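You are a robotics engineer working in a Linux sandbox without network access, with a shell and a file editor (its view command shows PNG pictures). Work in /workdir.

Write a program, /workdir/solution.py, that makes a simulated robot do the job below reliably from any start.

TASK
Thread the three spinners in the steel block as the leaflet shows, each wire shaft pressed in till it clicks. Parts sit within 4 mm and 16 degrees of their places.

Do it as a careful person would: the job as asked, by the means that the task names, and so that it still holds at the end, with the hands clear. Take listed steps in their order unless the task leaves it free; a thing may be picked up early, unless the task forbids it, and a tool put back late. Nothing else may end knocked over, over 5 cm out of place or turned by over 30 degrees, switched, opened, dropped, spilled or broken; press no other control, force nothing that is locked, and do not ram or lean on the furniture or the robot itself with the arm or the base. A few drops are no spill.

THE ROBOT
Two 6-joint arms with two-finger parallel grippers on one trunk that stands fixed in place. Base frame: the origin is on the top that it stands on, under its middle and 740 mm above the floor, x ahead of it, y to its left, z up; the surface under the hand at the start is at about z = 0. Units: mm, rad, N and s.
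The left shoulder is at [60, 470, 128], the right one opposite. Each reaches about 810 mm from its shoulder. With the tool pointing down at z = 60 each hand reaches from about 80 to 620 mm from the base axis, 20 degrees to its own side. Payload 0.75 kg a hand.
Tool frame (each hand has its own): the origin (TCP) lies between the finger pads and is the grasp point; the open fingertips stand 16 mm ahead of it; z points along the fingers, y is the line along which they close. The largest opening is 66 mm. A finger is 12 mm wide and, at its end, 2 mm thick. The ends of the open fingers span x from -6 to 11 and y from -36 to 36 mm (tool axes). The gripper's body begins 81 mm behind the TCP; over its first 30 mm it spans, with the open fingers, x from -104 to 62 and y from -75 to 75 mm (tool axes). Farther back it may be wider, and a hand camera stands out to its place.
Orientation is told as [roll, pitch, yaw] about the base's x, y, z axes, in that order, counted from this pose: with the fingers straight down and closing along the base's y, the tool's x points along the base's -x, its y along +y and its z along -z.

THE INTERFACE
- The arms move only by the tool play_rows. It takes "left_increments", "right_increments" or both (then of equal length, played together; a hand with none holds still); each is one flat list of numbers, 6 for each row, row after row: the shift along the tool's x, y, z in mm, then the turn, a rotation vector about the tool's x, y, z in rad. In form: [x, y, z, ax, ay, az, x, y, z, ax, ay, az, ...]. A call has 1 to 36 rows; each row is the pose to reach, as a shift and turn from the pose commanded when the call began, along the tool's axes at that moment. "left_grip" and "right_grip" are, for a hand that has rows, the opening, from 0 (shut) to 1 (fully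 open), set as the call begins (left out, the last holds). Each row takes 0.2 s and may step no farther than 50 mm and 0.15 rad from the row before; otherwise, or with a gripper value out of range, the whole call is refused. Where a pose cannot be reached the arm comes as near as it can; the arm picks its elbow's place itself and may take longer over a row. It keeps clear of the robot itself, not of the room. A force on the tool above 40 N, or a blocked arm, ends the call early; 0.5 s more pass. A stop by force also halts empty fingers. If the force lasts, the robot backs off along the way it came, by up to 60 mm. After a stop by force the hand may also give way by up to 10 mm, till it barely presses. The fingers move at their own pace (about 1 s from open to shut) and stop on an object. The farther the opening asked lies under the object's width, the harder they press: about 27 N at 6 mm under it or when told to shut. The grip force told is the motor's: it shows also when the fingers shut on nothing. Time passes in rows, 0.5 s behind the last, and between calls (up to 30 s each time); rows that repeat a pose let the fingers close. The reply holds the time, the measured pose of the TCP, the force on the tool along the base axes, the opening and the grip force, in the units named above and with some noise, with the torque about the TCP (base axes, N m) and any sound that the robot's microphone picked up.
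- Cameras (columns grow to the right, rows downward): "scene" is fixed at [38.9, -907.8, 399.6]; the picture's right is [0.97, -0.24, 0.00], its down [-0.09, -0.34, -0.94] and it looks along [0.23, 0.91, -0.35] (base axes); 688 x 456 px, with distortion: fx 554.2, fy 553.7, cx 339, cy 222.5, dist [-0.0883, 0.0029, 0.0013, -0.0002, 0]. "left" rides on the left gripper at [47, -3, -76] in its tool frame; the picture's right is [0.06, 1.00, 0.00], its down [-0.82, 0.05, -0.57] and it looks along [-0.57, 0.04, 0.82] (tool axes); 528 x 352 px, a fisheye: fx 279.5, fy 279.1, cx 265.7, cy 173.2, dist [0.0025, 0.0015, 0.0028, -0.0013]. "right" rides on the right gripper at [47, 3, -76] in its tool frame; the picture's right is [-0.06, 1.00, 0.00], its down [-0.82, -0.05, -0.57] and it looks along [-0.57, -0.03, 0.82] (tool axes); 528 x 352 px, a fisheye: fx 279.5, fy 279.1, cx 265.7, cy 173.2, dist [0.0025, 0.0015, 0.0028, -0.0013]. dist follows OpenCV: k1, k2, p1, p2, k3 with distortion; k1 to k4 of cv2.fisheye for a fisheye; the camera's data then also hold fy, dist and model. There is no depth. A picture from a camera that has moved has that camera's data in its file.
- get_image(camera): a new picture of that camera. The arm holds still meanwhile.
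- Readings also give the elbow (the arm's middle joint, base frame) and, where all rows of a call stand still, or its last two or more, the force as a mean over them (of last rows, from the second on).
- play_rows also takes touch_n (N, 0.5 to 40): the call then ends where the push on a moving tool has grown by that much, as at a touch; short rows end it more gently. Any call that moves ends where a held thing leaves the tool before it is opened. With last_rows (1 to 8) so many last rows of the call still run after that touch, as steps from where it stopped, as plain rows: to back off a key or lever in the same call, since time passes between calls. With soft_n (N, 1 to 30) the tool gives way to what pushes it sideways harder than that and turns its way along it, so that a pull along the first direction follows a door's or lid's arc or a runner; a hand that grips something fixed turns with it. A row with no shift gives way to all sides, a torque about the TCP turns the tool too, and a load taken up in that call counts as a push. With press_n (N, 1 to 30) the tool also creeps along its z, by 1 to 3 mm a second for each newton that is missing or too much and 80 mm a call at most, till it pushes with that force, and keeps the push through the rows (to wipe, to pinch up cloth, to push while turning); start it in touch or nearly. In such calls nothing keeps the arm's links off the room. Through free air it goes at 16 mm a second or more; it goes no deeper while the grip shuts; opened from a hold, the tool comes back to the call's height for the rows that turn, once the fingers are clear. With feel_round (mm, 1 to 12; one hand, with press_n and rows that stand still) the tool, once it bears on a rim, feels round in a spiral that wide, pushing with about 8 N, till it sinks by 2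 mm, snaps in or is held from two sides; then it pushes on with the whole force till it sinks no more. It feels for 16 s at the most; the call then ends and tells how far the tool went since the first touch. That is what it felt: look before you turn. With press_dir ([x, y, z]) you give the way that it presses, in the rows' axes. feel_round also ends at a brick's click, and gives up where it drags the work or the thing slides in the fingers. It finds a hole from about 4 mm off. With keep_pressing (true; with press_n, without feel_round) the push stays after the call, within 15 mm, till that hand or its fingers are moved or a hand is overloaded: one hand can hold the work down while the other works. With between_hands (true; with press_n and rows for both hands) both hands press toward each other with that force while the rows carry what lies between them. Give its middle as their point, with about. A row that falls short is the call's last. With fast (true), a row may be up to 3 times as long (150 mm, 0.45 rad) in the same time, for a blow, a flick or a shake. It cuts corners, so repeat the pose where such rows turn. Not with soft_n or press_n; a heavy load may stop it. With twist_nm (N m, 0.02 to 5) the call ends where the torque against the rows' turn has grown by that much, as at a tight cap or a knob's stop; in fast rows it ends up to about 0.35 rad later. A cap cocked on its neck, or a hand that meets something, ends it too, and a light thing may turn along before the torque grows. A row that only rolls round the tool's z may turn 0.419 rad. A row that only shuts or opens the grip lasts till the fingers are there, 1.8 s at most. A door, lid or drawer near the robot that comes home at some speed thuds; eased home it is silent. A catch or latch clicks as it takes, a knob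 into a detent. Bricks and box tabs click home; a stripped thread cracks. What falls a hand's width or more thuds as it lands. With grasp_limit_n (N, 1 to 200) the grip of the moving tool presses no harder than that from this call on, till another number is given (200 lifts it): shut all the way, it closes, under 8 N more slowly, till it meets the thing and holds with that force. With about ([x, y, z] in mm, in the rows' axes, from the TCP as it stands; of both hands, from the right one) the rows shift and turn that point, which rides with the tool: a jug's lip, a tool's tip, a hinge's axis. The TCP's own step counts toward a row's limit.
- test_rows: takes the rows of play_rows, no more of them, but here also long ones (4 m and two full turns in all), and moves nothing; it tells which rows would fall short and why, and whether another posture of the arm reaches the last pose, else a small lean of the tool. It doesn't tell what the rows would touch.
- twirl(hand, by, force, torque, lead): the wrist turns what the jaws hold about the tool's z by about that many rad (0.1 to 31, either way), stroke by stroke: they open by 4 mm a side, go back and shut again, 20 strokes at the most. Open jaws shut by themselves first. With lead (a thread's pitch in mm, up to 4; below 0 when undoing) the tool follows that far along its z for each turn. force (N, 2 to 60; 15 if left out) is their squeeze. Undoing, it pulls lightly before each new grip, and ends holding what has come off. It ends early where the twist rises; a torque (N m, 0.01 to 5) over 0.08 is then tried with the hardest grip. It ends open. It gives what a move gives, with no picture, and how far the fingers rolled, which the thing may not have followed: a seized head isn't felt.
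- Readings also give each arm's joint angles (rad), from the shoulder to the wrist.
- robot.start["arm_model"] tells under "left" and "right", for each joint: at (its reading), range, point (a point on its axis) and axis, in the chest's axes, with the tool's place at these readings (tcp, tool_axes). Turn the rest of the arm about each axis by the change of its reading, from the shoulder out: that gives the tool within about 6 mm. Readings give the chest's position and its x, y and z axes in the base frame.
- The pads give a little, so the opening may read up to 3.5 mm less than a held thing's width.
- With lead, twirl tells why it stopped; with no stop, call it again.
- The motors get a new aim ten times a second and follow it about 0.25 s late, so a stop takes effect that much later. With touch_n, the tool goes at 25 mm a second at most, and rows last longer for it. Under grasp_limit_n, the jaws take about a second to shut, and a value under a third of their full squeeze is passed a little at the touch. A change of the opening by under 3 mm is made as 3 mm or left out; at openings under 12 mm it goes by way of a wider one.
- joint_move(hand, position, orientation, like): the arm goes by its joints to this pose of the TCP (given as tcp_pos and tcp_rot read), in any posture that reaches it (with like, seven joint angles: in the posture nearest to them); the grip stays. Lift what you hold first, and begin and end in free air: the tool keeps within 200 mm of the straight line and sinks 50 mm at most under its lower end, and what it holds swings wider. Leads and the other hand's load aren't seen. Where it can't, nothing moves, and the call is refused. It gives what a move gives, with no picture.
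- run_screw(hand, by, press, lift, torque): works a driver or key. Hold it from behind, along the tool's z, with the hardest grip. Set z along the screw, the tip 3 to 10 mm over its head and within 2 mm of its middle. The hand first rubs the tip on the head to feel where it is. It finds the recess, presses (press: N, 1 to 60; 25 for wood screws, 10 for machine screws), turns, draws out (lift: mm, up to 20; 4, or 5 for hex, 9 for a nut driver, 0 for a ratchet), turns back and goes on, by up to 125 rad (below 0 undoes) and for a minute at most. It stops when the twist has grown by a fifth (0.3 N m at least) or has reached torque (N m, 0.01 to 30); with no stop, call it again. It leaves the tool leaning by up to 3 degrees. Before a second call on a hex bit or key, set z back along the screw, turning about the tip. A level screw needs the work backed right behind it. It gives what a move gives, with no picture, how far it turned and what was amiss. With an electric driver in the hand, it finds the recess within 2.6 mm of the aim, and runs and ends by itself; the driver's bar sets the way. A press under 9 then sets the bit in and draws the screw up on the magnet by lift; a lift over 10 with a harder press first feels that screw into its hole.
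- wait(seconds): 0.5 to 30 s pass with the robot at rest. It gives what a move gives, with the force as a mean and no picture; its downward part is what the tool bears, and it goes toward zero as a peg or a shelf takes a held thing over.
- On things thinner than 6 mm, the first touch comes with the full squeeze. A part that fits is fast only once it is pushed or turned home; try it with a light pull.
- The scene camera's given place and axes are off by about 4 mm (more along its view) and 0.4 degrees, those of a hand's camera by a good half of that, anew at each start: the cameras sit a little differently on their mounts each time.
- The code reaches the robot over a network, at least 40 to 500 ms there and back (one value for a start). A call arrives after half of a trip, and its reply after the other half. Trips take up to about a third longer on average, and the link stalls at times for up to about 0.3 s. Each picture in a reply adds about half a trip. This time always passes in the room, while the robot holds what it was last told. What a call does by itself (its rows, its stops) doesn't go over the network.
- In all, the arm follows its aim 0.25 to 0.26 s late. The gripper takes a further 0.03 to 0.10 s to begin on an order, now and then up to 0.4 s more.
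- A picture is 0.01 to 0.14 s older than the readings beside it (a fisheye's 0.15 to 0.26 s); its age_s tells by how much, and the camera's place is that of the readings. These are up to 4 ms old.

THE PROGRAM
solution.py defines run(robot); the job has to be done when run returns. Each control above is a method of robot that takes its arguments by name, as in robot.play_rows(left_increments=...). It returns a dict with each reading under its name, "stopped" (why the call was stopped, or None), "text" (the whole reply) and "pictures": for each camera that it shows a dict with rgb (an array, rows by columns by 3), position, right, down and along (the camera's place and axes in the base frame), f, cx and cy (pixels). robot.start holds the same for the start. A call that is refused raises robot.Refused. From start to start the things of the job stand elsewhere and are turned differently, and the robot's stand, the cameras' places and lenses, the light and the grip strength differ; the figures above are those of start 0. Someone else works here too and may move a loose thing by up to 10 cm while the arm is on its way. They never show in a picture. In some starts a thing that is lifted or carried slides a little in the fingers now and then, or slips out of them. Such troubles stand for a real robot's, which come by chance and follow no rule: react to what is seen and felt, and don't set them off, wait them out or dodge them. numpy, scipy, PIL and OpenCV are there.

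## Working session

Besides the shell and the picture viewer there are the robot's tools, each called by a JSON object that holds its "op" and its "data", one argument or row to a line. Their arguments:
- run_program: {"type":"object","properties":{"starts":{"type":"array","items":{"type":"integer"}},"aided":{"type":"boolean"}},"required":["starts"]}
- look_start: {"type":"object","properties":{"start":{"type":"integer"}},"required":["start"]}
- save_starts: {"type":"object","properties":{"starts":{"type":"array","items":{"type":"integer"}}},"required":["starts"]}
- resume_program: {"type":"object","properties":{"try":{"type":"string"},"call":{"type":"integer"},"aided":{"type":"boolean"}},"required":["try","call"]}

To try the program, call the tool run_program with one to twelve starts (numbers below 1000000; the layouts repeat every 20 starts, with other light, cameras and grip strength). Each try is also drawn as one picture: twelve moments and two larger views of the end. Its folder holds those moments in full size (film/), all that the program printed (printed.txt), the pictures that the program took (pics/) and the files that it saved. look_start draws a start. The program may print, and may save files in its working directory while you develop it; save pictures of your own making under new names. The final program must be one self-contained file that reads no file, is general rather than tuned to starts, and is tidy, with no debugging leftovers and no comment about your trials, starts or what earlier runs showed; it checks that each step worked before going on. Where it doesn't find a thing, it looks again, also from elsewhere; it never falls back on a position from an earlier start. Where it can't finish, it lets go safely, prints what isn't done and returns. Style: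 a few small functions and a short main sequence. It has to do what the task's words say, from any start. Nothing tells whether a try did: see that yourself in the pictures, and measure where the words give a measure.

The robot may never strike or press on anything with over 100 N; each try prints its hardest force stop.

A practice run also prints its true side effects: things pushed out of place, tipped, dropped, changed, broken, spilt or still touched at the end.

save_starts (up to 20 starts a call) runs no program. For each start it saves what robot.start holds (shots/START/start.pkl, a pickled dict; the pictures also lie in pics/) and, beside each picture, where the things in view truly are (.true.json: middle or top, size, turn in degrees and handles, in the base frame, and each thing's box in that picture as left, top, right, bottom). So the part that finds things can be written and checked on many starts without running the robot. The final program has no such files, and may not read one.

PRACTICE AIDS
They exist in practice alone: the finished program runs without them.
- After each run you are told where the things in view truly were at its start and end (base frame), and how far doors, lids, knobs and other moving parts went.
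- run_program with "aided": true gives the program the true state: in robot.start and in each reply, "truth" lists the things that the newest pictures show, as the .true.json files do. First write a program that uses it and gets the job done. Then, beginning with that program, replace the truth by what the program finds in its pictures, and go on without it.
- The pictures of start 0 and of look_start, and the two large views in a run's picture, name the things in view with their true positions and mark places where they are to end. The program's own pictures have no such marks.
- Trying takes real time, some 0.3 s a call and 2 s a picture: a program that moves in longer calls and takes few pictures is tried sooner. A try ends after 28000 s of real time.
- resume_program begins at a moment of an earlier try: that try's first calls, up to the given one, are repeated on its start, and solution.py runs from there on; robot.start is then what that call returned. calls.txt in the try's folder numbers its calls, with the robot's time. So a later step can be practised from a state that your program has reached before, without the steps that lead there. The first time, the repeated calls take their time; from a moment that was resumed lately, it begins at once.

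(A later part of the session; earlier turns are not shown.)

{"op": "run_program", "data": {
  "starts": [150,152,144,155,159,145,146,147,149,140],
  "aided": true
}}

```text
start 150: the program ran to its end; ended at 4410 s after 1787 calls; force stops 2, the hardest at 40 N; side effects: none; picture: runs/041_start150/film.png
truly, at the start (base frame, mm): steel threading block middle [393.0, 45.0, 11.0], turned 74.0 degrees; spinner skirt middle [311.0, 467.0, 12.0], turned -165.0 degrees; brass bullet weight middle [344.0, 353.0, 25.0], turned -73.0 degrees; spinner bead middle [271.0, -297.0, 26.0], turned -87.0 degrees; spinner bead middle [266.0, -205.0, 26.0], turned -87.0 degrees; spinner blade middle [482.0, -229.0, 8.0], turned -11.0 degrees; spinner bead middle [319.0, -226.0, 26.0], turned -87.0 degrees; spinner skirt middle [297.0, 279.0, 36.0], turned -83.0 degrees; brass bullet weight middle [473.0, 213.0, 25.0], turned -85.0 degrees; spinner bead middle [321.0, -272.0, 26.0], turned -87.0 degrees; spinner blade middle [418.0, -324.0, 9.0], turned -68.0 degrees; spinner bead middle [264.0, -159.0, 26.0], turned -87.0 degrees; spinner skirt middle [389.0, 263.0, 36.0], turned -144.0 degrees; brass bullet weight middle [389.0, 356.0, 25.0], turned -40.0 degrees; spinner bead middle [317.0, -180.0, 26.0], turned -87.0 degrees; spinner blade middle [462.0, -186.0, 9.0], turned 119.0 degrees
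truly, at the end (base frame, mm): steel threading block middle [393.0, 45.0, 11.0], turned 74.0 degrees; spinner skirt middle [367.0, -46.0, 53.0], turned 38.0 degrees; brass bullet weight middle [420.0, 136.0, 90.0], turned 144.0 degrees; spinner bead middle [421.0, 136.0, 133.0], turned -155.0 degrees; spinner bead middle [366.0, -47.0, 121.0], turned -171.0 degrees; spinner blade middle [373.0, -38.0, 116.0], turned -39.0 degrees; spinner bead middle [366.0, -46.0, 145.0], turned 11.0 degrees; spinner skirt middle [393.0, 45.0, 53.0], turned -39.0 degrees; brass bullet weight middle [393.0, 45.0, 90.0], turned -120.0 degrees; spinner bead middle [393.0, 44.0, 109.0], turned 40.0 degrees; spinner blade middle [426.0, 145.0, 104.0], turned -36.0 degrees; spinner bead middle [393.0, 45.0, 133.0], turned 58.0 degrees; spinner skirt middle [420.0, 136.0, 53.0], turned -89.0 degrees; brass bullet weight middle [366.0, -46.0, 90.0], turned 89.0 degrees; spinner bead middle [420.0, 136.0, 109.0], turned -18.0 degrees; spinner blade middle [400.0, 53.0, 104.0], turned -35.0 degrees
Trouble: the brass weight is not where it was
Trouble: the gold blade is not where it was
Trouble: the gold blade is not where it was
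Trouble: stopped in row 3 (right hand): the force on the tool passed its limit at 40 N (the readings are from after the stop); the commanded pose is now the measured one
Trouble: the silver blade is not where it was
Trouble: stopped in row 4 (right hand): the force on the tool passed its limit at 40 N (the readings are from after the stop); the commanded pose is now the measured one
The three spinners are threaded.

start 152: the program ran to its end; ended at 3798 s after 1661 calls; force stops 0; side effects: none; picture: runs/041_start152/film.png
truly, at the start (base frame, mm): steel threading block middle [281.0, 22.0, 11.0], turned 123.0 degrees; spinner skirt middle [222.0, 285.0, 36.0], turned -79.0 degrees; brass bullet weight middle [178.0, 394.0, 25.0], turned 123.0 degrees; spinner bead middle [220.0, -295.0, 26.0], turned -91.0 degrees; spinner bead middle [221.0, -203.0, 26.0], turned -91.0 degrees; spinner blade middle [410.0, -198.0, 6.0], turned -171.0 degrees; spinner bead middle [273.0, -227.0, 26.0], turned -91.0 degrees; spinner skirt middle [282.0, 263.0, 36.0], turned 156.0 degrees; brass bullet weight middle [334.0, 205.0, 25.0], turned 151.0 degrees; spinner bead middle [272.0, -273.0, 26.0], turned -91.0 degrees; spinner blade middle [339.0, -369.0, 5.0], turned 4.0 degrees; spinner bead middle [222.0, -157.0, 26.0], turned -91.0 degrees; spinner skirt middle [225.0, 375.0, 36.0], turned -24.0 degrees; brass bullet weight middle [386.0, 356.0, 7.0], turned -91.0 degrees; spinner bead middle [274.0, -181.0, 26.0], turned -91.0 degrees; spinner blade middle [261.0, -329.0, 9.0], turned -55.0 degrees
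truly, at the end (base frame, mm): steel threading block middle [281.0, 22.0, 11.0], turned 123.0 degrees; spinner skirt middle [332.0, -58.0, 53.0], turned 80.0 degrees; brass bullet weight middle [230.0, 102.0, 90.0], turned -139.0 degrees; spinner bead middle [332.0, -57.0, 109.0], turned 10.0 degrees; spinner bead middle [332.0, -58.0, 121.0], turned 100.0 degrees; spinner blade middle [413.0, -200.0, 5.0], turned -162.0 degrees; spinner bead middle [272.0, -227.0, 26.0], turned -91.0 degrees; spinner skirt middle [281.0, 22.0, 53.0], turned 134.0 degrees; brass bullet weight middle [281.0, 23.0, 90.0], turned 151.0 degrees; spinner bead middle [281.0, 23.0, 109.0], turned 103.0 degrees; spinner blade middle [279.0, 33.0, 104.0], turned 13.0 degrees; spinner bead middle [221.0, -157.0, 26.0], turned -91.0 degrees; spinner skirt middle [230.0, 102.0, 53.0], turned 61.0 degrees; brass bullet weight middle [332.0, -58.0, 90.0], turned -168.0 degrees; spinner bead middle [230.0, 102.0, 109.0], turned -35.0 degrees; spinner blade middle [227.0, 113.0, 104.0], turned 13.0 degrees
Trouble: the silver blade is not where it was
Trouble: the silver blade is not where it was
Trouble: the silver blade is not where it was
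Trouble: the silver blade is not where it was
Trouble: the silver blade is not where it was
Trouble: the silver blade is not where it was
Trouble: the silver blade is not where it was
Not finished: given up after 7 attempts.
Missing at the purple label: silver blade, red bead
Missing at the green label: red bead
Missing at the orange label: white bead

start 144: the program ran to its end; ended at 3198 s after 1335 calls; force stops 1, the hardest at 40 N; side effects: none; picture: runs/041_start144/film.png
truly, at the start (base frame, mm): steel threading block middle [319.0, -45.0, 11.0], turned 140.0 degrees; spinner skirt middle [391.0, 244.0, 36.0], turned 79.0 degrees; brass bullet weight middle [402.0, 331.0, 25.0], turned 113.0 degrees; spinner bead middle [198.0, -369.0, 26.0], turned -82.0 degrees; spinner bead middle [186.0, -278.0, 26.0], turned -82.0 degrees; spinner blade middle [365.0, -281.0, 11.0], turned -85.0 degrees; spinner bead middle [241.0, -294.0, 26.0], turned -82.0 degrees; spinner skirt middle [242.0, 168.0, 36.0], turned 56.0 degrees; brass bullet weight middle [471.0, 178.0, 7.0], turned 90.0 degrees; spinner bead middle [247.0, -339.0, 26.0], turned -82.0 degrees; spinner blade middle [375.0, -196.0, 9.0], turned 83.0 degrees; spinner bead middle [180.0, -232.0, 26.0], turned -82.0 degrees; spinner skirt middle [302.0, 433.0, 12.0], turned -161.0 degrees; brass bullet weight middle [261.0, 241.0, 25.0], turned 22.0 degrees; spinner bead middle [235.0, -248.0, 26.0], turned -82.0 degrees; spinner blade middle [276.0, -219.0, 17.0], turned 173.0 degrees
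truly, at the end (base frame, mm): steel threading block middle [319.0, -45.0, 11.0], turned 140.0 degrees; spinner skirt middle [391.0, -107.0, 53.0], turned 134.0 degrees; brass bullet weight middle [391.0, -106.0, 90.0], turned 89.0 degrees; spinner bead middle [246.0, 16.0, 133.0], turned 164.0 degrees; spinner bead middle [391.0, -106.0, 121.0], turned 169.0 degrees; spinner blade middle [387.0, -96.0, 116.0], turned 25.0 degrees; spinner bead middle [391.0, -106.0, 145.0], turned 42.0 degrees; spinner skirt middle [319.0, -45.0, 53.0], turned 43.0 degrees; brass bullet weight middle [246.0, 16.0, 90.0], turned 131.0 degrees; spinner bead middle [319.0, -45.0, 109.0], turned -131.0 degrees; spinner blade middle [242.0, 26.0, 104.0], turned 25.0 degrees; spinner bead middle [319.0, -45.0, 133.0], turned 63.0 degrees; spinner skirt middle [246.0, 16.0, 53.0], turned -105.0 degrees; brass bullet weight middle [319.0, -45.0, 90.0], turned 84.0 degrees; spinner bead middle [246.0, 16.0, 109.0], turned -166.0 degrees; spinner blade middle [314.0, -35.0, 104.0], turned 25.0 degrees
Trouble: something holds the hand back
Trouble: stopped in row 9 (right hand): the force on the tool passed its limit at 40 N (the readings are from after the stop); the commanded pose is now the measured one
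The three spinners are threaded.

start 155: the program ran to its end; ended at 2336 s after 1176 calls; force stops 0; side effects: none; picture: runs/041_start155/film.png
truly, at the start (base frame, mm): steel threading block middle [346.0, 19.0, 11.0], turned 146.0 degrees; spinner skirt middle [358.0, 257.0, 41.0], turned -88.0 degrees; brass bullet weight middle [333.0, 312.0, 25.0], turned 48.0 degrees; spinner bead middle [252.0, -357.0, 26.0], turned -91.0 degrees; spinner bead middle [253.0, -265.0, 26.0], turned -91.0 degrees; spinner blade middle [450.0, -173.0, 5.0], turned 65.0 degrees; spinner bead middle [305.0, -289.0, 26.0], turned -91.0 degrees; spinner skirt middle [381.0, 203.0, 36.0], turned -59.0 degrees; brass bullet weight middle [351.0, 149.0, 13.0], turned 148.0 degrees; spinner bead middle [304.0, -335.0, 26.0], turned -91.0 degrees; spinner blade middle [415.0, -227.0, 17.0], turned 154.0 degrees; spinner bead middle [254.0, -219.0, 26.0], turned -91.0 degrees; spinner skirt middle [304.0, 186.0, 38.0], turned -38.0 degrees; brass bullet weight middle [429.0, 354.0, 25.0], turned 166.0 degrees; spinner bead middle [306.0, -243.0, 26.0], turned -91.0 degrees; spinner blade middle [235.0, -166.0, 9.0], turned 170.0 degrees
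truly, at the end (base frame, mm): steel threading block middle [346.0, 19.0, 11.0], turned 146.0 degrees; spinner skirt middle [425.0, -33.0, 53.0], turned -180.0 degrees; brass bullet weight middle [425.0, -34.0, 90.0], turned -25.0 degrees; spinner bead middle [267.0, 72.0, 133.0], turned -173.0 degrees; spinner bead middle [425.0, -34.0, 121.0], turned -133.0 degrees; spinner blade middle [419.0, -24.0, 116.0], turned 34.0 degrees; spinner bead middle [346.0, 19.0, 133.0], turned -94.0 degrees; spinner skirt middle [346.0, 19.0, 53.0], turned 4.0 degrees; brass bullet weight middle [347.0, 19.0, 90.0], turned 132.0 degrees; spinner bead middle [347.0, 19.0, 109.0], turned -87.0 degrees; spinner blade middle [340.0, 28.0, 104.0], turned 36.0 degrees; spinner bead middle [425.0, -33.0, 145.0], turned 78.0 degrees; spinner skirt middle [267.0, 72.0, 53.0], turned -158.0 degrees; brass bullet weight middle [267.0, 72.0, 90.0], turned -74.0 degrees; spinner bead middle [267.0, 72.0, 109.0], turned -52.0 degrees; spinner blade middle [260.0, 81.0, 104.0], turned 38.0 degrees
Trouble: the fingers missed the brass weight
The three spinners are threaded.

start 159: the program ran to its end; ended at 3203 s after 1536 calls; force stops 0; side effects: none; picture: runs/041_start159/film.png
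truly, at the start (base frame, mm): steel threading block middle [258.0, 12.0, 11.0], turned -43.0 degrees; spinner skirt middle [287.0, 217.0, 36.0], turned -13.0 degrees; brass bullet weight middle [305.0, 356.0, 13.0], turned 137.0 degrees; spinner bead middle [216.0, -338.0, 26.0], turned -91.0 degrees; spinner bead middle [218.0, -246.0, 26.0], turned -91.0 degrees; spinner blade middle [300.0, -345.0, 17.0], turned -47.0 degrees; spinner bead middle [269.0, -270.0, 26.0], turned -91.0 degrees; spinner skirt middle [252.0, 331.0, 36.0], turned 167.0 degrees; brass bullet weight middle [229.0, 285.0, 25.0], turned -153.0 degrees; spinner bead middle [269.0, -316.0, 26.0], turned -91.0 degrees; spinner blade middle [234.0, -406.0, 5.0], turned -18.0 degrees; spinner bead middle [219.0, -200.0, 26.0], turned -91.0 degrees; spinner skirt middle [352.0, 302.0, 36.0], turned -14.0 degrees; brass bullet weight middle [306.0, 268.0, 25.0], turned 99.0 degrees; spinner bead middle [270.0, -224.0, 26.0], turned -91.0 degrees; spinner blade middle [338.0, -151.0, 9.0], turned 179.0 degrees
truly, at the end (base frame, mm): steel threading block middle [258.0, 12.0, 11.0], turned -43.0 degrees; spinner skirt middle [188.0, 76.0, 53.0], turned -31.0 degrees; brass bullet weight middle [328.0, -52.0, 90.0], turned 161.0 degrees; spinner bead middle [328.0, -53.0, 133.0], turned -110.0 degrees; spinner bead middle [188.0, 76.0, 121.0], turned 146.0 degrees; spinner blade middle [200.0, 89.0, 33.0], turned 168.0 degrees; spinner bead middle [271.0, -269.0, 26.0], turned -91.0 degrees; spinner skirt middle [258.0, 12.0, 53.0], turned 156.0 degrees; brass bullet weight middle [258.0, 12.0, 90.0], turned -169.0 degrees; spinner bead middle [258.0, 12.0, 109.0], turned -51.0 degrees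; spinner blade middle [333.0, -62.0, 104.0], turned -155.0 degrees; spinner bead middle [258.0, 12.0, 133.0], turned 17.0 degrees; spinner skirt middle [328.0, -52.0, 53.0], turned -41.0 degrees; brass bullet weight middle [188.0, 76.0, 90.0], turned -14.0 degrees; spinner bead middle [328.0, -52.0, 109.0], turned -150.0 degrees; spinner blade middle [263.0, 2.0, 104.0], turned -155.0 degrees
Trouble: the brass weight is not where it was
Trouble: the silver blade has not come to its seat
Trouble: no silver blade in sight
Trouble: no way to grasp the silver blade
Trouble: no way to grasp the silver blade
Trouble: the silver blade is not where it was
Trouble: the silver blade is not where it was
Trouble: no way to grasp the silver blade
Not finished: given up after 7 attempts.
Missing at the purple label: silver blade, red bead
Missing at the green label: no part
Missing at the orange label: no part

start 145: the program ran to its end; ended at 2850 s after 1395 calls; force stops 0; side effects: none; picture: runs/041_start145/film.png
truly, at the start (base frame, mm): steel threading block middle [241.0, 111.0, 11.0], turned 164.0 degrees; spinner skirt middle [353.0, 376.0, 36.0], turned -98.0 degrees; brass bullet weight middle [421.0, 274.0, 13.0], turned 79.0 degrees; spinner bead middle [214.0, -334.0, 26.0], turned -64.0 degrees; spinner bead middle [173.0, -251.0, 26.0], turned -64.0 degrees; spinner blade middle [347.0, -162.0, 9.0], turned 129.0 degrees; spinner bead middle [230.0, -249.0, 26.0], turned -64.0 degrees; spinner skirt middle [205.0, 265.0, 36.0], turned 89.0 degrees; brass bullet weight middle [349.0, 309.0, 25.0], turned -165.0 degrees; spinner bead middle [250.0, -290.0, 26.0], turned -64.0 degrees; spinner blade middle [304.0, -317.0,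 12.0], turned -131.0 degrees; spinner bead middle [153.0, -210.0, 26.0], turned -64.0 degrees; spinner skirt middle [265.0, 475.0, 12.0], turned -19.0 degrees; brass bullet weight middle [423.0, 387.0, 13.0], turned -109.0 degrees; spinner bead middle [210.0, -207.0, 26.0], turned -64.0 degrees; spinner blade middle [247.0, -172.0, 17.0], turned -118.0 degrees
truly, at the end (base frame, mm): steel threading block middle [241.0, 111.0, 11.0], turned 164.0 degrees; spinner skirt middle [332.0, 84.0, 53.0], turned -104.0 degrees; brass bullet weight middle [150.0, 139.0, 90.0], turned -83.0 degrees; spinner bead middle [333.0, 84.0, 109.0], turned -102.0 degrees; spinner bead middle [332.0, 85.0, 121.0], turned -91.0 degrees; spinner blade middle [346.0, -161.0, 9.0], turned 128.0 degrees; spinner bead middle [229.0, -248.0, 26.0], turned -63.0 degrees; spinner skirt middle [241.0, 111.0, 53.0], turned -73.0 degrees; brass bullet weight middle [241.0, 112.0, 90.0], turned 12.0 degrees; spinner bead middle [242.0, 111.0, 109.0], turned -66.0 degrees; spinner blade middle [141.0, 144.0, 104.0], turned 54.0 degrees; spinner bead middle [152.0, -210.0, 26.0], turned -63.0 degrees; spinner skirt middle [150.0, 138.0, 53.0], turned 32.0 degrees; brass bullet weight middle [332.0, 85.0, 90.0], turned 97.0 degrees; spinner bead middle [150.0, 138.0, 109.0], turned -119.0 degrees; spinner blade middle [232.0, 117.0, 104.0], turned 53.0 degrees
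Trouble: no green skirt in sight
Trouble: the gold blade is not on the orange wire
Trouble: the gold blade is not on the orange wire
Trouble: the gold blade is not on the orange wire
Trouble: the gold blade is not on the orange wire
Trouble: the gold blade is not on the orange wire
Trouble: the gold blade is not on the orange wire
Trouble: the gold blade is not on the orange wire
Not finished: given up after 7 attempts.
Missing at the purple label: silver blade, red bead
Missing at the green label: red bead
Missing at the orange label: white bead

start 146: the program ran to its end; ended at 3060 s after 1177 calls; force stops 0; side effects: none; picture: runs/041_start146/film.png
truly, at the start (base frame, mm): steel threading block middle [250.0, -11.0, 11.0], turned 176.0 degrees; spinner skirt middle [310.0, 305.0, 41.0], turned -90.0 degrees; brass bullet weight middle [310.0, 219.0, 25.0], turned -109.0 degrees; spinner bead middle [153.0, -301.0, 26.0], turned -87.0 degrees; spinner bead middle [149.0, -209.0, 26.0], turned -87.0 degrees; spinner blade middle [282.0, -259.0, 17.0], turned -134.0 degrees; spinner bead middle [202.0, -230.0, 26.0], turned -87.0 degrees; spinner skirt middle [228.0, 478.0, 12.0], turned -42.0 degrees; brass bullet weight middle [446.0, 320.0, 7.0], turned -86.0 degrees; spinner bead middle [204.0, -275.0, 26.0], turned -87.0 degrees; spinner blade middle [259.0, -142.0, 17.0], turned -82.0 degrees; spinner bead middle [147.0, -163.0, 26.0], turned -87.0 degrees; spinner skirt middle [215.0, 239.0, 36.0], turned -10.0 degrees; brass bullet weight middle [400.0, 197.0, 13.0], turned -175.0 degrees; spinner bead middle [200.0, -184.0, 26.0], turned -87.0 degrees; spinner blade middle [203.0, -319.0, 17.0], turned -72.0 degrees
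truly, at the end (base frame, mm): steel threading block middle [250.0, -11.0, 11.0], turned 176.0 degrees; spinner skirt middle [345.0, -17.0, 53.0], turned -35.0 degrees; brass bullet weight middle [344.0, -17.0, 90.0], turned 54.0 degrees; spinner bead middle [345.0, -17.0, 109.0], turned 58.0 degrees; spinner bead middle [345.0, -17.0, 121.0], turned -84.0 degrees; spinner blade middle [335.0, -12.0, 116.0], turned 66.0 degrees; spinner bead middle [250.0, -11.0, 133.0], turned -108.0 degrees; spinner skirt middle [250.0, -11.0, 53.0], turned -132.0 degrees; brass bullet weight middle [250.0, -11.0, 90.0], turned 108.0 degrees; spinner bead middle [250.0, -11.0, 109.0], turned -12.0 degrees; spinner blade middle [240.0, -6.0, 104.0], turned 65.0 degrees; spinner bead middle [344.0, -17.0, 145.0], turned -75.0 degrees; spinner skirt middle [155.0, -5.0, 53.0], turned 39.0 degrees; brass bullet weight middle [155.0, -5.0, 90.0], turned 156.0 degrees; spinner bead middle [155.0, -4.0, 109.0], turned -123.0 degrees; spinner blade middle [145.0, 0.0, 104.0], turned 67.0 degrees
Trouble: the gold blade has not come to its seat
The three spinners are threaded.

start 147: the program ran to its end; ended at 2742 s after 1358 calls; force stops 0; side effects: none; picture: runs/041_start147/film.png
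truly, at the start (base frame, mm): steel threading block middle [308.0, 54.0, 11.0], turned -165.0 degrees; spinner skirt middle [416.0, 314.0, 36.0], turned 83.0 degrees; brass bullet weight middle [362.0, 215.0, 25.0], turned 56.0 degrees; spinner bead middle [197.0, -255.0, 26.0], turned -117.0 degrees; spinner bead middle [238.0, -173.0, 26.0], turned -117.0 degrees; spinner blade middle [405.0, -298.0, 5.0], turned -29.0 degrees; spinner bead middle [274.0, -217.0, 26.0], turned -117.0 degrees; spinner skirt middle [340.0, 313.0, 36.0], turned 144.0 degrees; brass bullet weight middle [472.0, 419.0, 7.0], turned 14.0 degrees; spinner bead middle [254.0, -258.0, 26.0], turned -117.0 degrees; spinner blade middle [333.0, -222.0, 17.0], turned 130.0 degrees; spinner bead middle [259.0, -132.0, 26.0], turned -117.0 degrees; spinner skirt middle [354.0, 476.0, 12.0], turned -86.0 degrees; brass bullet weight middle [283.0, 221.0, 25.0], turned 175.0 degrees; spinner bead middle [295.0, -175.0, 26.0], turned -117.0 degrees; spinner blade middle [390.0, -185.0, 16.0], turned -30.0 degrees
truly, at the end (base frame, mm): steel threading block middle [308.0, 54.0, 11.0], turned -165.0 degrees; spinner skirt middle [400.0, 78.0, 53.0], turned 90.0 degrees; brass bullet weight middle [309.0, 55.0, 90.0], turned -67.0 degrees; spinner bead middle [401.0, 79.0, 109.0], turned -166.0 degrees; spinner bead middle [401.0, 79.0, 121.0], turned -58.0 degrees; spinner blade middle [390.0, 82.0, 116.0], turned 75.0 degrees; spinner bead middle [308.0, 54.0, 133.0], turned -69.0 degrees; spinner skirt middle [308.0, 54.0, 53.0], turned 161.0 degrees; brass bullet weight middle [216.0, 30.0, 90.0], turned -124.0 degrees; spinner bead middle [309.0, 55.0, 109.0], turned 4.0 degrees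; spinner blade middle [298.0, 56.0, 104.0], turned 85.0 degrees; spinner bead middle [400.0, 79.0, 145.0], turned -20.0 degrees; spinner skirt middle [217.0, 30.0, 53.0], turned -157.0 degrees; brass bullet weight middle [400.0, 79.0, 90.0], turned -135.0 degrees; spinner blade middle [206.0, 32.0, 104.0], turned 81.0 degrees; spinner bead middle [216.0, 31.0, 133.0], turned -104.0 degrees
Trouble: the purple skirt is not where it was
Trouble: the gold blade is not where it was
Trouble: the fingers missed the silver blade
The three spinners are threaded.

start 149: the program ran to its end; ended at 2699 s after 1156 calls; force stops 0; side effects: none; picture: runs/041_start149/film.png
truly, at the start (base frame, mm): steel threading block middle [331.0, -10.0, 11.0], turned 166.0 degrees; spinner skirt middle [266.0, 299.0, 36.0], turned -100.0 degrees; brass bullet weight middle [303.0, 200.0, 25.0], turned 59.0 degrees; spinner bead middle [232.0, -376.0, 26.0], turned -96.0 degrees; spinner bead middle [241.0, -284.0, 26.0], turned -96.0 degrees; spinner blade middle [340.0, -329.0, 17.0], turned 2.0 degrees; spinner bead middle [290.0, -312.0, 26.0], turned -96.0 degrees; spinner skirt middle [350.0, 166.0, 41.0], turned -83.0 degrees; brass bullet weight middle [342.0, 354.0, 7.0], turned 177.0 degrees; spinner bead middle [286.0, -358.0, 26.0], turned -96.0 degrees; spinner blade middle [430.0, -370.0, 9.0], turned 58.0 degrees; spinner bead middle [246.0, -238.0, 26.0], turned -96.0 degrees; spinner skirt middle [378.0, 410.0, 12.0], turned -26.0 degrees; brass bullet weight middle [354.0, 287.0, 25.0], turned 12.0 degrees; spinner bead middle [295.0, -267.0, 26.0], turned -96.0 degrees; spinner blade middle [281.0, -387.0, 17.0], turned 143.0 degrees
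truly, at the end (base frame, mm): steel threading block middle [331.0, -10.0, 11.0], turned 166.0 degrees; spinner skirt middle [423.0, -34.0, 53.0], turned -75.0 degrees; brass bullet weight middle [331.0, -10.0, 90.0], turned -62.0 degrees; spinner bead middle [238.0, 13.0, 133.0], turned -153.0 degrees; spinner bead middle [424.0, -33.0, 121.0], turned -149.0 degrees; spinner blade middle [414.0, -28.0, 116.0], turned 59.0 degrees; spinner bead middle [423.0, -33.0, 145.0], turned -162.0 degrees; spinner skirt middle [331.0, -10.0, 53.0], turned 105.0 degrees; brass bullet weight middle [239.0, 13.0, 90.0], turned 16.0 degrees; spinner bead middle [332.0, -10.0, 109.0], turned -34.0 degrees; spinner blade middle [322.0, -4.0, 104.0], turned 57.0 degrees; spinner bead middle [331.0, -10.0, 133.0], turned 89.0 degrees; spinner skirt middle [239.0, 13.0, 53.0], turned -52.0 degrees; brass bullet weight middle [423.0, -33.0, 90.0], turned 82.0 degrees; spinner bead middle [239.0, 13.0, 109.0], turned 16.0 degrees; spinner blade middle [230.0, 19.0, 104.0], turned 54.0 degrees
Trouble: the brass weight is not where it was
The three spinners are threaded.

start 140: the program ran to its end; ended at 2659 s after 1308 calls; force stops 1, the hardest at 40 N; side effects: none; picture: runs/041_start140/film.png
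truly, at the start (base frame, mm): steel threading block middle [308.0, 65.0, 11.0], turned 4.0 degrees; spinner skirt middle [263.0, 113.0, 23.0], turned -125.0 degrees; brass bullet weight middle [359.0, 159.0, 25.0], turned 41.0 degrees; spinner bead middle [259.0, -414.0, 26.0], turned -72.0 degrees; spinner bead middle [231.0, -326.0, 26.0], turned -72.0 degrees; spinner blade middle [451.0, -315.0, 8.0], turned 40.0 degrees; spinner bead middle [288.0, -332.0, 26.0], turned -72.0 degrees; spinner skirt middle [321.0, 261.0, 36.0], turned -170.0 degrees; brass bullet weight middle [415.0, 126.0, 7.0], turned 12.0 degrees; spinner bead middle [302.0, -376.0, 26.0], turned -72.0 degrees; spinner blade middle [382.0, -240.0, 17.0], turned 29.0 degrees; spinner bead middle [217.0, -282.0, 26.0], turned -72.0 degrees; spinner skirt middle [352.0, 349.0, 36.0], turned 129.0 degrees; brass bullet weight middle [461.0, 239.0, 13.0], turned 157.0 degrees; spinner bead middle [274.0, -289.0, 26.0], turned -72.0 degrees; spinner blade middle [362.0, -445.0, 5.0], turned 117.0 degrees
truly, at the end (base frame, mm): steel threading block middle [308.0, 66.0, 11.0], turned 4.0 degrees; spinner skirt middle [213.0, 59.0, 53.0], turned -43.0 degrees; brass bullet weight middle [308.0, 65.0, 90.0], turned 80.0 degrees; spinner blade middle [224.0, 57.0, 116.0], turned -101.0 degrees; spinner bead middle [213.0, 60.0, 145.0], turned 53.0 degrees; spinner skirt middle [308.0, 66.0, 53.0], turned 144.0 degrees; brass bullet weight middle [213.0, 60.0, 90.0], turned -31.0 degrees; spinner bead middle [308.0, 65.0, 109.0], turned -103.0 degrees; spinner blade middle [318.0, 63.0, 104.0], turned -103.0 degrees; spinner bead middle [308.0, 65.0, 133.0], turned 167.0 degrees; spinner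 skirt middle [403.0, 72.0, 53.0], turned 135.0 degrees; brass bullet weight middle [403.0, 72.0, 90.0], turned 56.0 degrees; spinner bead middle [402.0, 72.0, 109.0], turned 45.0 degrees; spinner blade middle [413.0, 69.0, 104.0], turned -107.0 degrees; spinner bead middle [403.0, 72.0, 133.0], turned 11.0 degrees; wire shaft middle [403.0, 72.0, 87.0], turned 30.0 degrees
Trouble: stopped in row 3 (left hand): the force on the tool passed its limit at 40 N (the readings are from after the stop); the commanded pose is now the measured one
Trouble: the brass weight is not where it was
Trouble: stopped in row 7 (left hand): the held thing left the tool; the commanded pose is now the measured one
The three spinners are threaded.
```

```bash
cd /workdir; cp -r src src_041; sed -n '/===== purple silver/,$p' runs/041_start152/log.txt | cut -c1-200 | head -24; echo; sed -n '/===== purple silver/,$p' runs/041_start159/log.txt | grep -v "loose score\|depth\|lift\|hover" | cut -c1-200 | head -60
```

```text
 2401 ===== purple silver blade cpu 125 calls 1102
 2401  plan None
 2401  slide silver blade [ 402.7 -187.2    5.7] by [ 32.5 -78.5  -2.4] cost 1.8 slant 0
 2418    at [1.2 0.1 6.7]
 2426    at [-1.2 -0.1 -3.9]
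 2434  plan right silver blade at [ 437.8 -265.0    3.3] tilt 48 cost 5.6 w8 op21 lean 40 slant 8 pad [ 5.0 12.5]
 2445   sharpen silver blade score 0.01 match 0.10 moved [ 1.4 -1.9  2.1] turned 146.1 tilt 102.0 low 3.1 #133
 2455   sharpen silver blade score 0.00 match 0.13 moved [-18.1   1.3  10.7] turned 149.5 tilt 98.4 low 12.7 #134
 2465   sharpen silver blade score 0.00 match 0.09 moved [-10.5   6.7   9.5] turned 21.4 tilt 47.8 low 9.4 #135
 2465 !!!!! the silver blade is not where it was ['attempt', 'fetch', 'pick_up', 'look_and_plan']
 2616  plan None
 2616  slide silver blade [ 403.1 -187.5    6.2] by [ 32.5 -78.5  -3.4] cost 1.5 slant 0
 2644    at [2.7 0.1 4.8]
 2652    at [ 0.1 -2.0 -4.2]
 2660  plan right silver blade at [ 438.0 -265.3    3.3] tilt 48 cost 5.5 w8 op21 lean 40 slant 8 pad [ 5.0 12.5]
 2671   sharpen silver blade score 0.01 match 0.10 moved [ -0.1   1.4 -12.9] turned 170.9 tilt 113.6 low -7.7 #136
 2678   sharpen silver blade score 0.00 match 0.09 moved [-9.8  6.5 10.0] turned 18.1 tilt 49.6 low 9.7 #137
 2690   sharpen silver blade score 0.00 match 0.09 moved [-10.2   5.2  19.6] turned 26.2 tilt 61.6 low 15.1 #138
 2690 !!!!! the silver blade is not where it was ['attempt', 'fetch', 'pick_up', 'look_and_plan']
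 2834  plan None
 2834  slide silver blade [ 403.4 -188.7    5.8] by [ 32.5 -78.5  -3.0] cost 1.3 slant 0
 2862    at [1.5 0.1 5.4]
 2870    at [-1.2 -0.3 -4.2]
 2878  plan right silver blade at [ 438.1 -266.4    3.3] tilt 48 cost 6.0 w8 op21 lean 40 slant 8 pad [ 5.0 12.5]

 1983 ===== purple silver blade cpu 145 calls 980
 1983  plan right silver blade at [ 287.1 -353.0   14.6] tilt 50 cost 3.8 w8 op21 lean 40 slant 10 pad [ 5.0 12.5]
 1995   sharpen silver blade score 0.62 match 0.71 moved [ 1.8  0.6 -0.1] turned 1.9 tilt 49.2 low 12.0 #116
 1995   replanned right silver blade at [ 288.7 -352.2   14.9] tilt 49 cost 3.3 w8 op21 lean 40 slant 9 pad [ 5.0 12.5]
 2016   shut 7.3 off [ 0.9 -2.1 -0.7] [-0.0 -0.0 -0.0]
 2016   in hand y 2.1 #117
 2019   held score 0.42 match 0.60 moved [-0.7  0.1  1.4] turned [-0.8  0.0 -0.9] y 0.11 lean 40 op 7.3 #118
 2019   descent cost 0.5 heading -0 above 1
 2036   held score 0.53 match 0.74 moved [-1.4  0.3  0.3] turned [-0.1  0.1 -1.6] y 0.25 lean 40 op 7.3 #119
 2036   target match 0.30 moved [-0.0  0.1  0.0] #120
 2036   descent cost 0.5 heading -0 above 1
 2060   held score 0.49 match 0.68 moved [-0.8  0.2 -0.1] turned [ 0.3  0.1 -1.4] y 0.20 lean 40 op 7.3 #121
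 2088    apart [ 6.2 -2.2] [4.3 2.0 4.1]
 2092   seated [ 6.0 -2.2  3.0] 7.2
 2103   on station score 0.11 match 0.27 off [  2.2   1.5 -14.7] tilt 5.4 heading -125.8 #122
 2110   on station score 0.01 match 0.20 off [ 0.3 -0.4 42.6] tilt 1.7 heading 82.0 #123
 2119   on station score 0.01 match 0.22 off [-0.6 -1.1 42.1] tilt 1.5 heading -153.6 #124
 2128 !!!!! the silver blade has not come to its seat ['attempt']
 2265   on station score 0.01 match 0.23 off [-2.5  1.0 -3.5] tilt 3.9 heading 109.9 #125
 2273   on station score 0.02 match 0.41 off [ 2.0 -2.0 26.9] tilt 8.6 heading -92.5 #126
 2283 !!!!! no silver blade in sight ['attempt', 'fetch']
 2425   on station score 0.03 match 0.26 off [  1.3  -0.2 -11.5] tilt 0.7 heading -107.9 #127
 2438   on station score 0.01 match 0.20 off [-2.3  1.6  1.4] tilt 5.0 heading 32.5 #128
 2445  plan None
 2445  plan None
 2445  plan None
 2445  plan None
 2445  plan None
 2445 !!!!! no way to grasp the silver blade ['attempt', 'fetch']
 2602   on station score 0.02 match 0.26 off [  1.1  -0.3 -10.5] tilt 0.6 heading -106.2 #129
 2602   narrow way 6.0
 2617   narrow way 6.0
 2630   on station score 0.01 match 0.20 off [-2.6  0.1  5.4] tilt 3.8 heading 30.8 #130
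 2637  plan None
 2637  plan None
 2637  plan None
 2637  plan None
 2637  plan None
 2637 !!!!! no way to grasp the silver blade ['attempt', 'fetch']
 2797   on station score 0.09 match 0.36 off [  0.8  -4.7 -16.6] tilt 6.1 heading -86.6 #131
 2809   on station score 0.04 match 0.21 off [-0.4  0.2 -9.3] tilt 4.9 heading 99.1 #132
 2816  plan None
 2816  shift left silver blade at [255.2  39.3  32.6] tilt 113 cost 22.0 w8 op16 lean 100 slant 40 pad [-5.5 14.5]
 2828   sharpen silver blade score 0.02 match 0.29 moved [ 0.9  6.9 20.0] turned 25.9 tilt 107.6 low 34.2 #133
 2835   sharpen silver blade score 0.01 match 0.25 moved [ 3.1 -6.2 10.4] turned 145.3 tilt 47.8 low 20.0 #134
 2842   sharpen silver blade score 0.01 match 0.24 moved [ 1.4 -2.4 10.7] turned 144.1 tilt 53.6 low 20.7 #135
 2842 !!!!! the silver blade is not where it was ['attempt', 'fetch', 'pick_up', 'look_and_plan']
 2986   on station score 0.01 match 0.23 off [-0.0  3.1 -0.6] tilt 5.3 heading -13.1 #136
 2992   on station score 0.10 match 0.42 off [-1.6 -1.6 40.3] tilt 2.2 heading -48.4 #137
 3001  plan left silver blade at [311.9   5.0  36.6] tilt 114 cost 7.7 w8 op21 lean 80 slant 49 pad [ 2.5 12.5]
 3001  shift left silver blade at [311.9   5.0  36.6] tilt 114 cost 2.9 w8 op21 lean -110 slant 44 pad [ 2.5 10.5]
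 3010   sharpen silver blade score 0.04 match 0.31 moved [-7.5 -7.0 -1.7] turned 162.0 tilt 49.8 low 21.0 #138
 3016   sharpen silver blade score 0.07 match 0.31 moved [-1.2 -0.6  3.2] turned 179.0 tilt 54.8 low 24.4 #139
 3022   sharpen silver blade score 0.08 match 0.30 moved [ 0.7 -7.0 -0.9] turned 179.0 tilt 53.1 low 21.1 #140
 3022 !!!!! the silver blade is not where it was ['attempt', 'fetch', 'pick_up', 'look_and_plan']
 3170   on station score 0.01 match 0.32 off [ 0.5  0.8 -4.5] tilt 3.1 heading -114.6 #141
 3177   on station score 0.01 match 0.38 off [-0.2 -1.3 28.2] tilt 7.9 heading -84.3 #142
 3187  plan None
 3187  plan None
 3187  plan None
```

```bash
cd /workdir && wc -l src/* && ls dev runs | tail -120
```

```text
   121 src/10_kin.py
   111 src/20_cam.py
   168 src/30_hand.py
   107 src/40_calib.py
   185 src/50_room.py
   398 src/55_shapes.py
    17 src/58_recipe.py
    34 src/60_survey.py
   117 src/62_finding.py
    96 src/64_bench.py
   236 src/66_plan.py
   297 src/70_picking.py
   186 src/72_threading.py
   142 src/80_job.py
  2215 total
t4b.py
t5.py
t50.py
t51.py
t52.py
t53.py
t54.py
t55.py
t56.py
t57.py
t58.py
t59.py
t6.py
t60.py
t61.py
t62.py
t63.py
t64.py
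t7.py
t70.py
t71.py
t72.py
t73.py
t74.py
t75.py
t8.py
t9.py
truth.py
v1.py
v2.py
v3.py
v4.py

runs:
002_start1
003_start0
005_start1
005_start2
006_start1
006_start12
006_start9
007_start1
007_start9
008_start9
009_start9
010_start9
011_start9
012_start9
013_start9
014_start9
015_start9
016_start9
017_start9
018_start9
019_start9
020_start9
021_start9
022_start9
023_start9
024_start0
024_start1
025_start0
026_start0
026_start1
026_start10
026_start11
026_start2
026_start3
026_start4
026_start5
026_start6
026_start7
026_start8
026_start9
027_start9
028_start9
029_start9
030_start9
031_start0
031_start1
031_start3
031_start9
032_start1
032_start10
032_start12
032_start13
032_start14
032_start15
032_start16
032_start17
032_start18
032_start19
032_start2
032_start6
034_start122
034_start124
034_start125
034_start130
034_start132
034_start134
034_start135
034_start136
034_start138
034_start139
035_start156
036_start156
037_start156
038_start156
039_start156
040_start156
041_start140
041_start144
041_start145
041_start146
041_start147
041_start149
041_start150
041_start152
041_start155
041_start159
```

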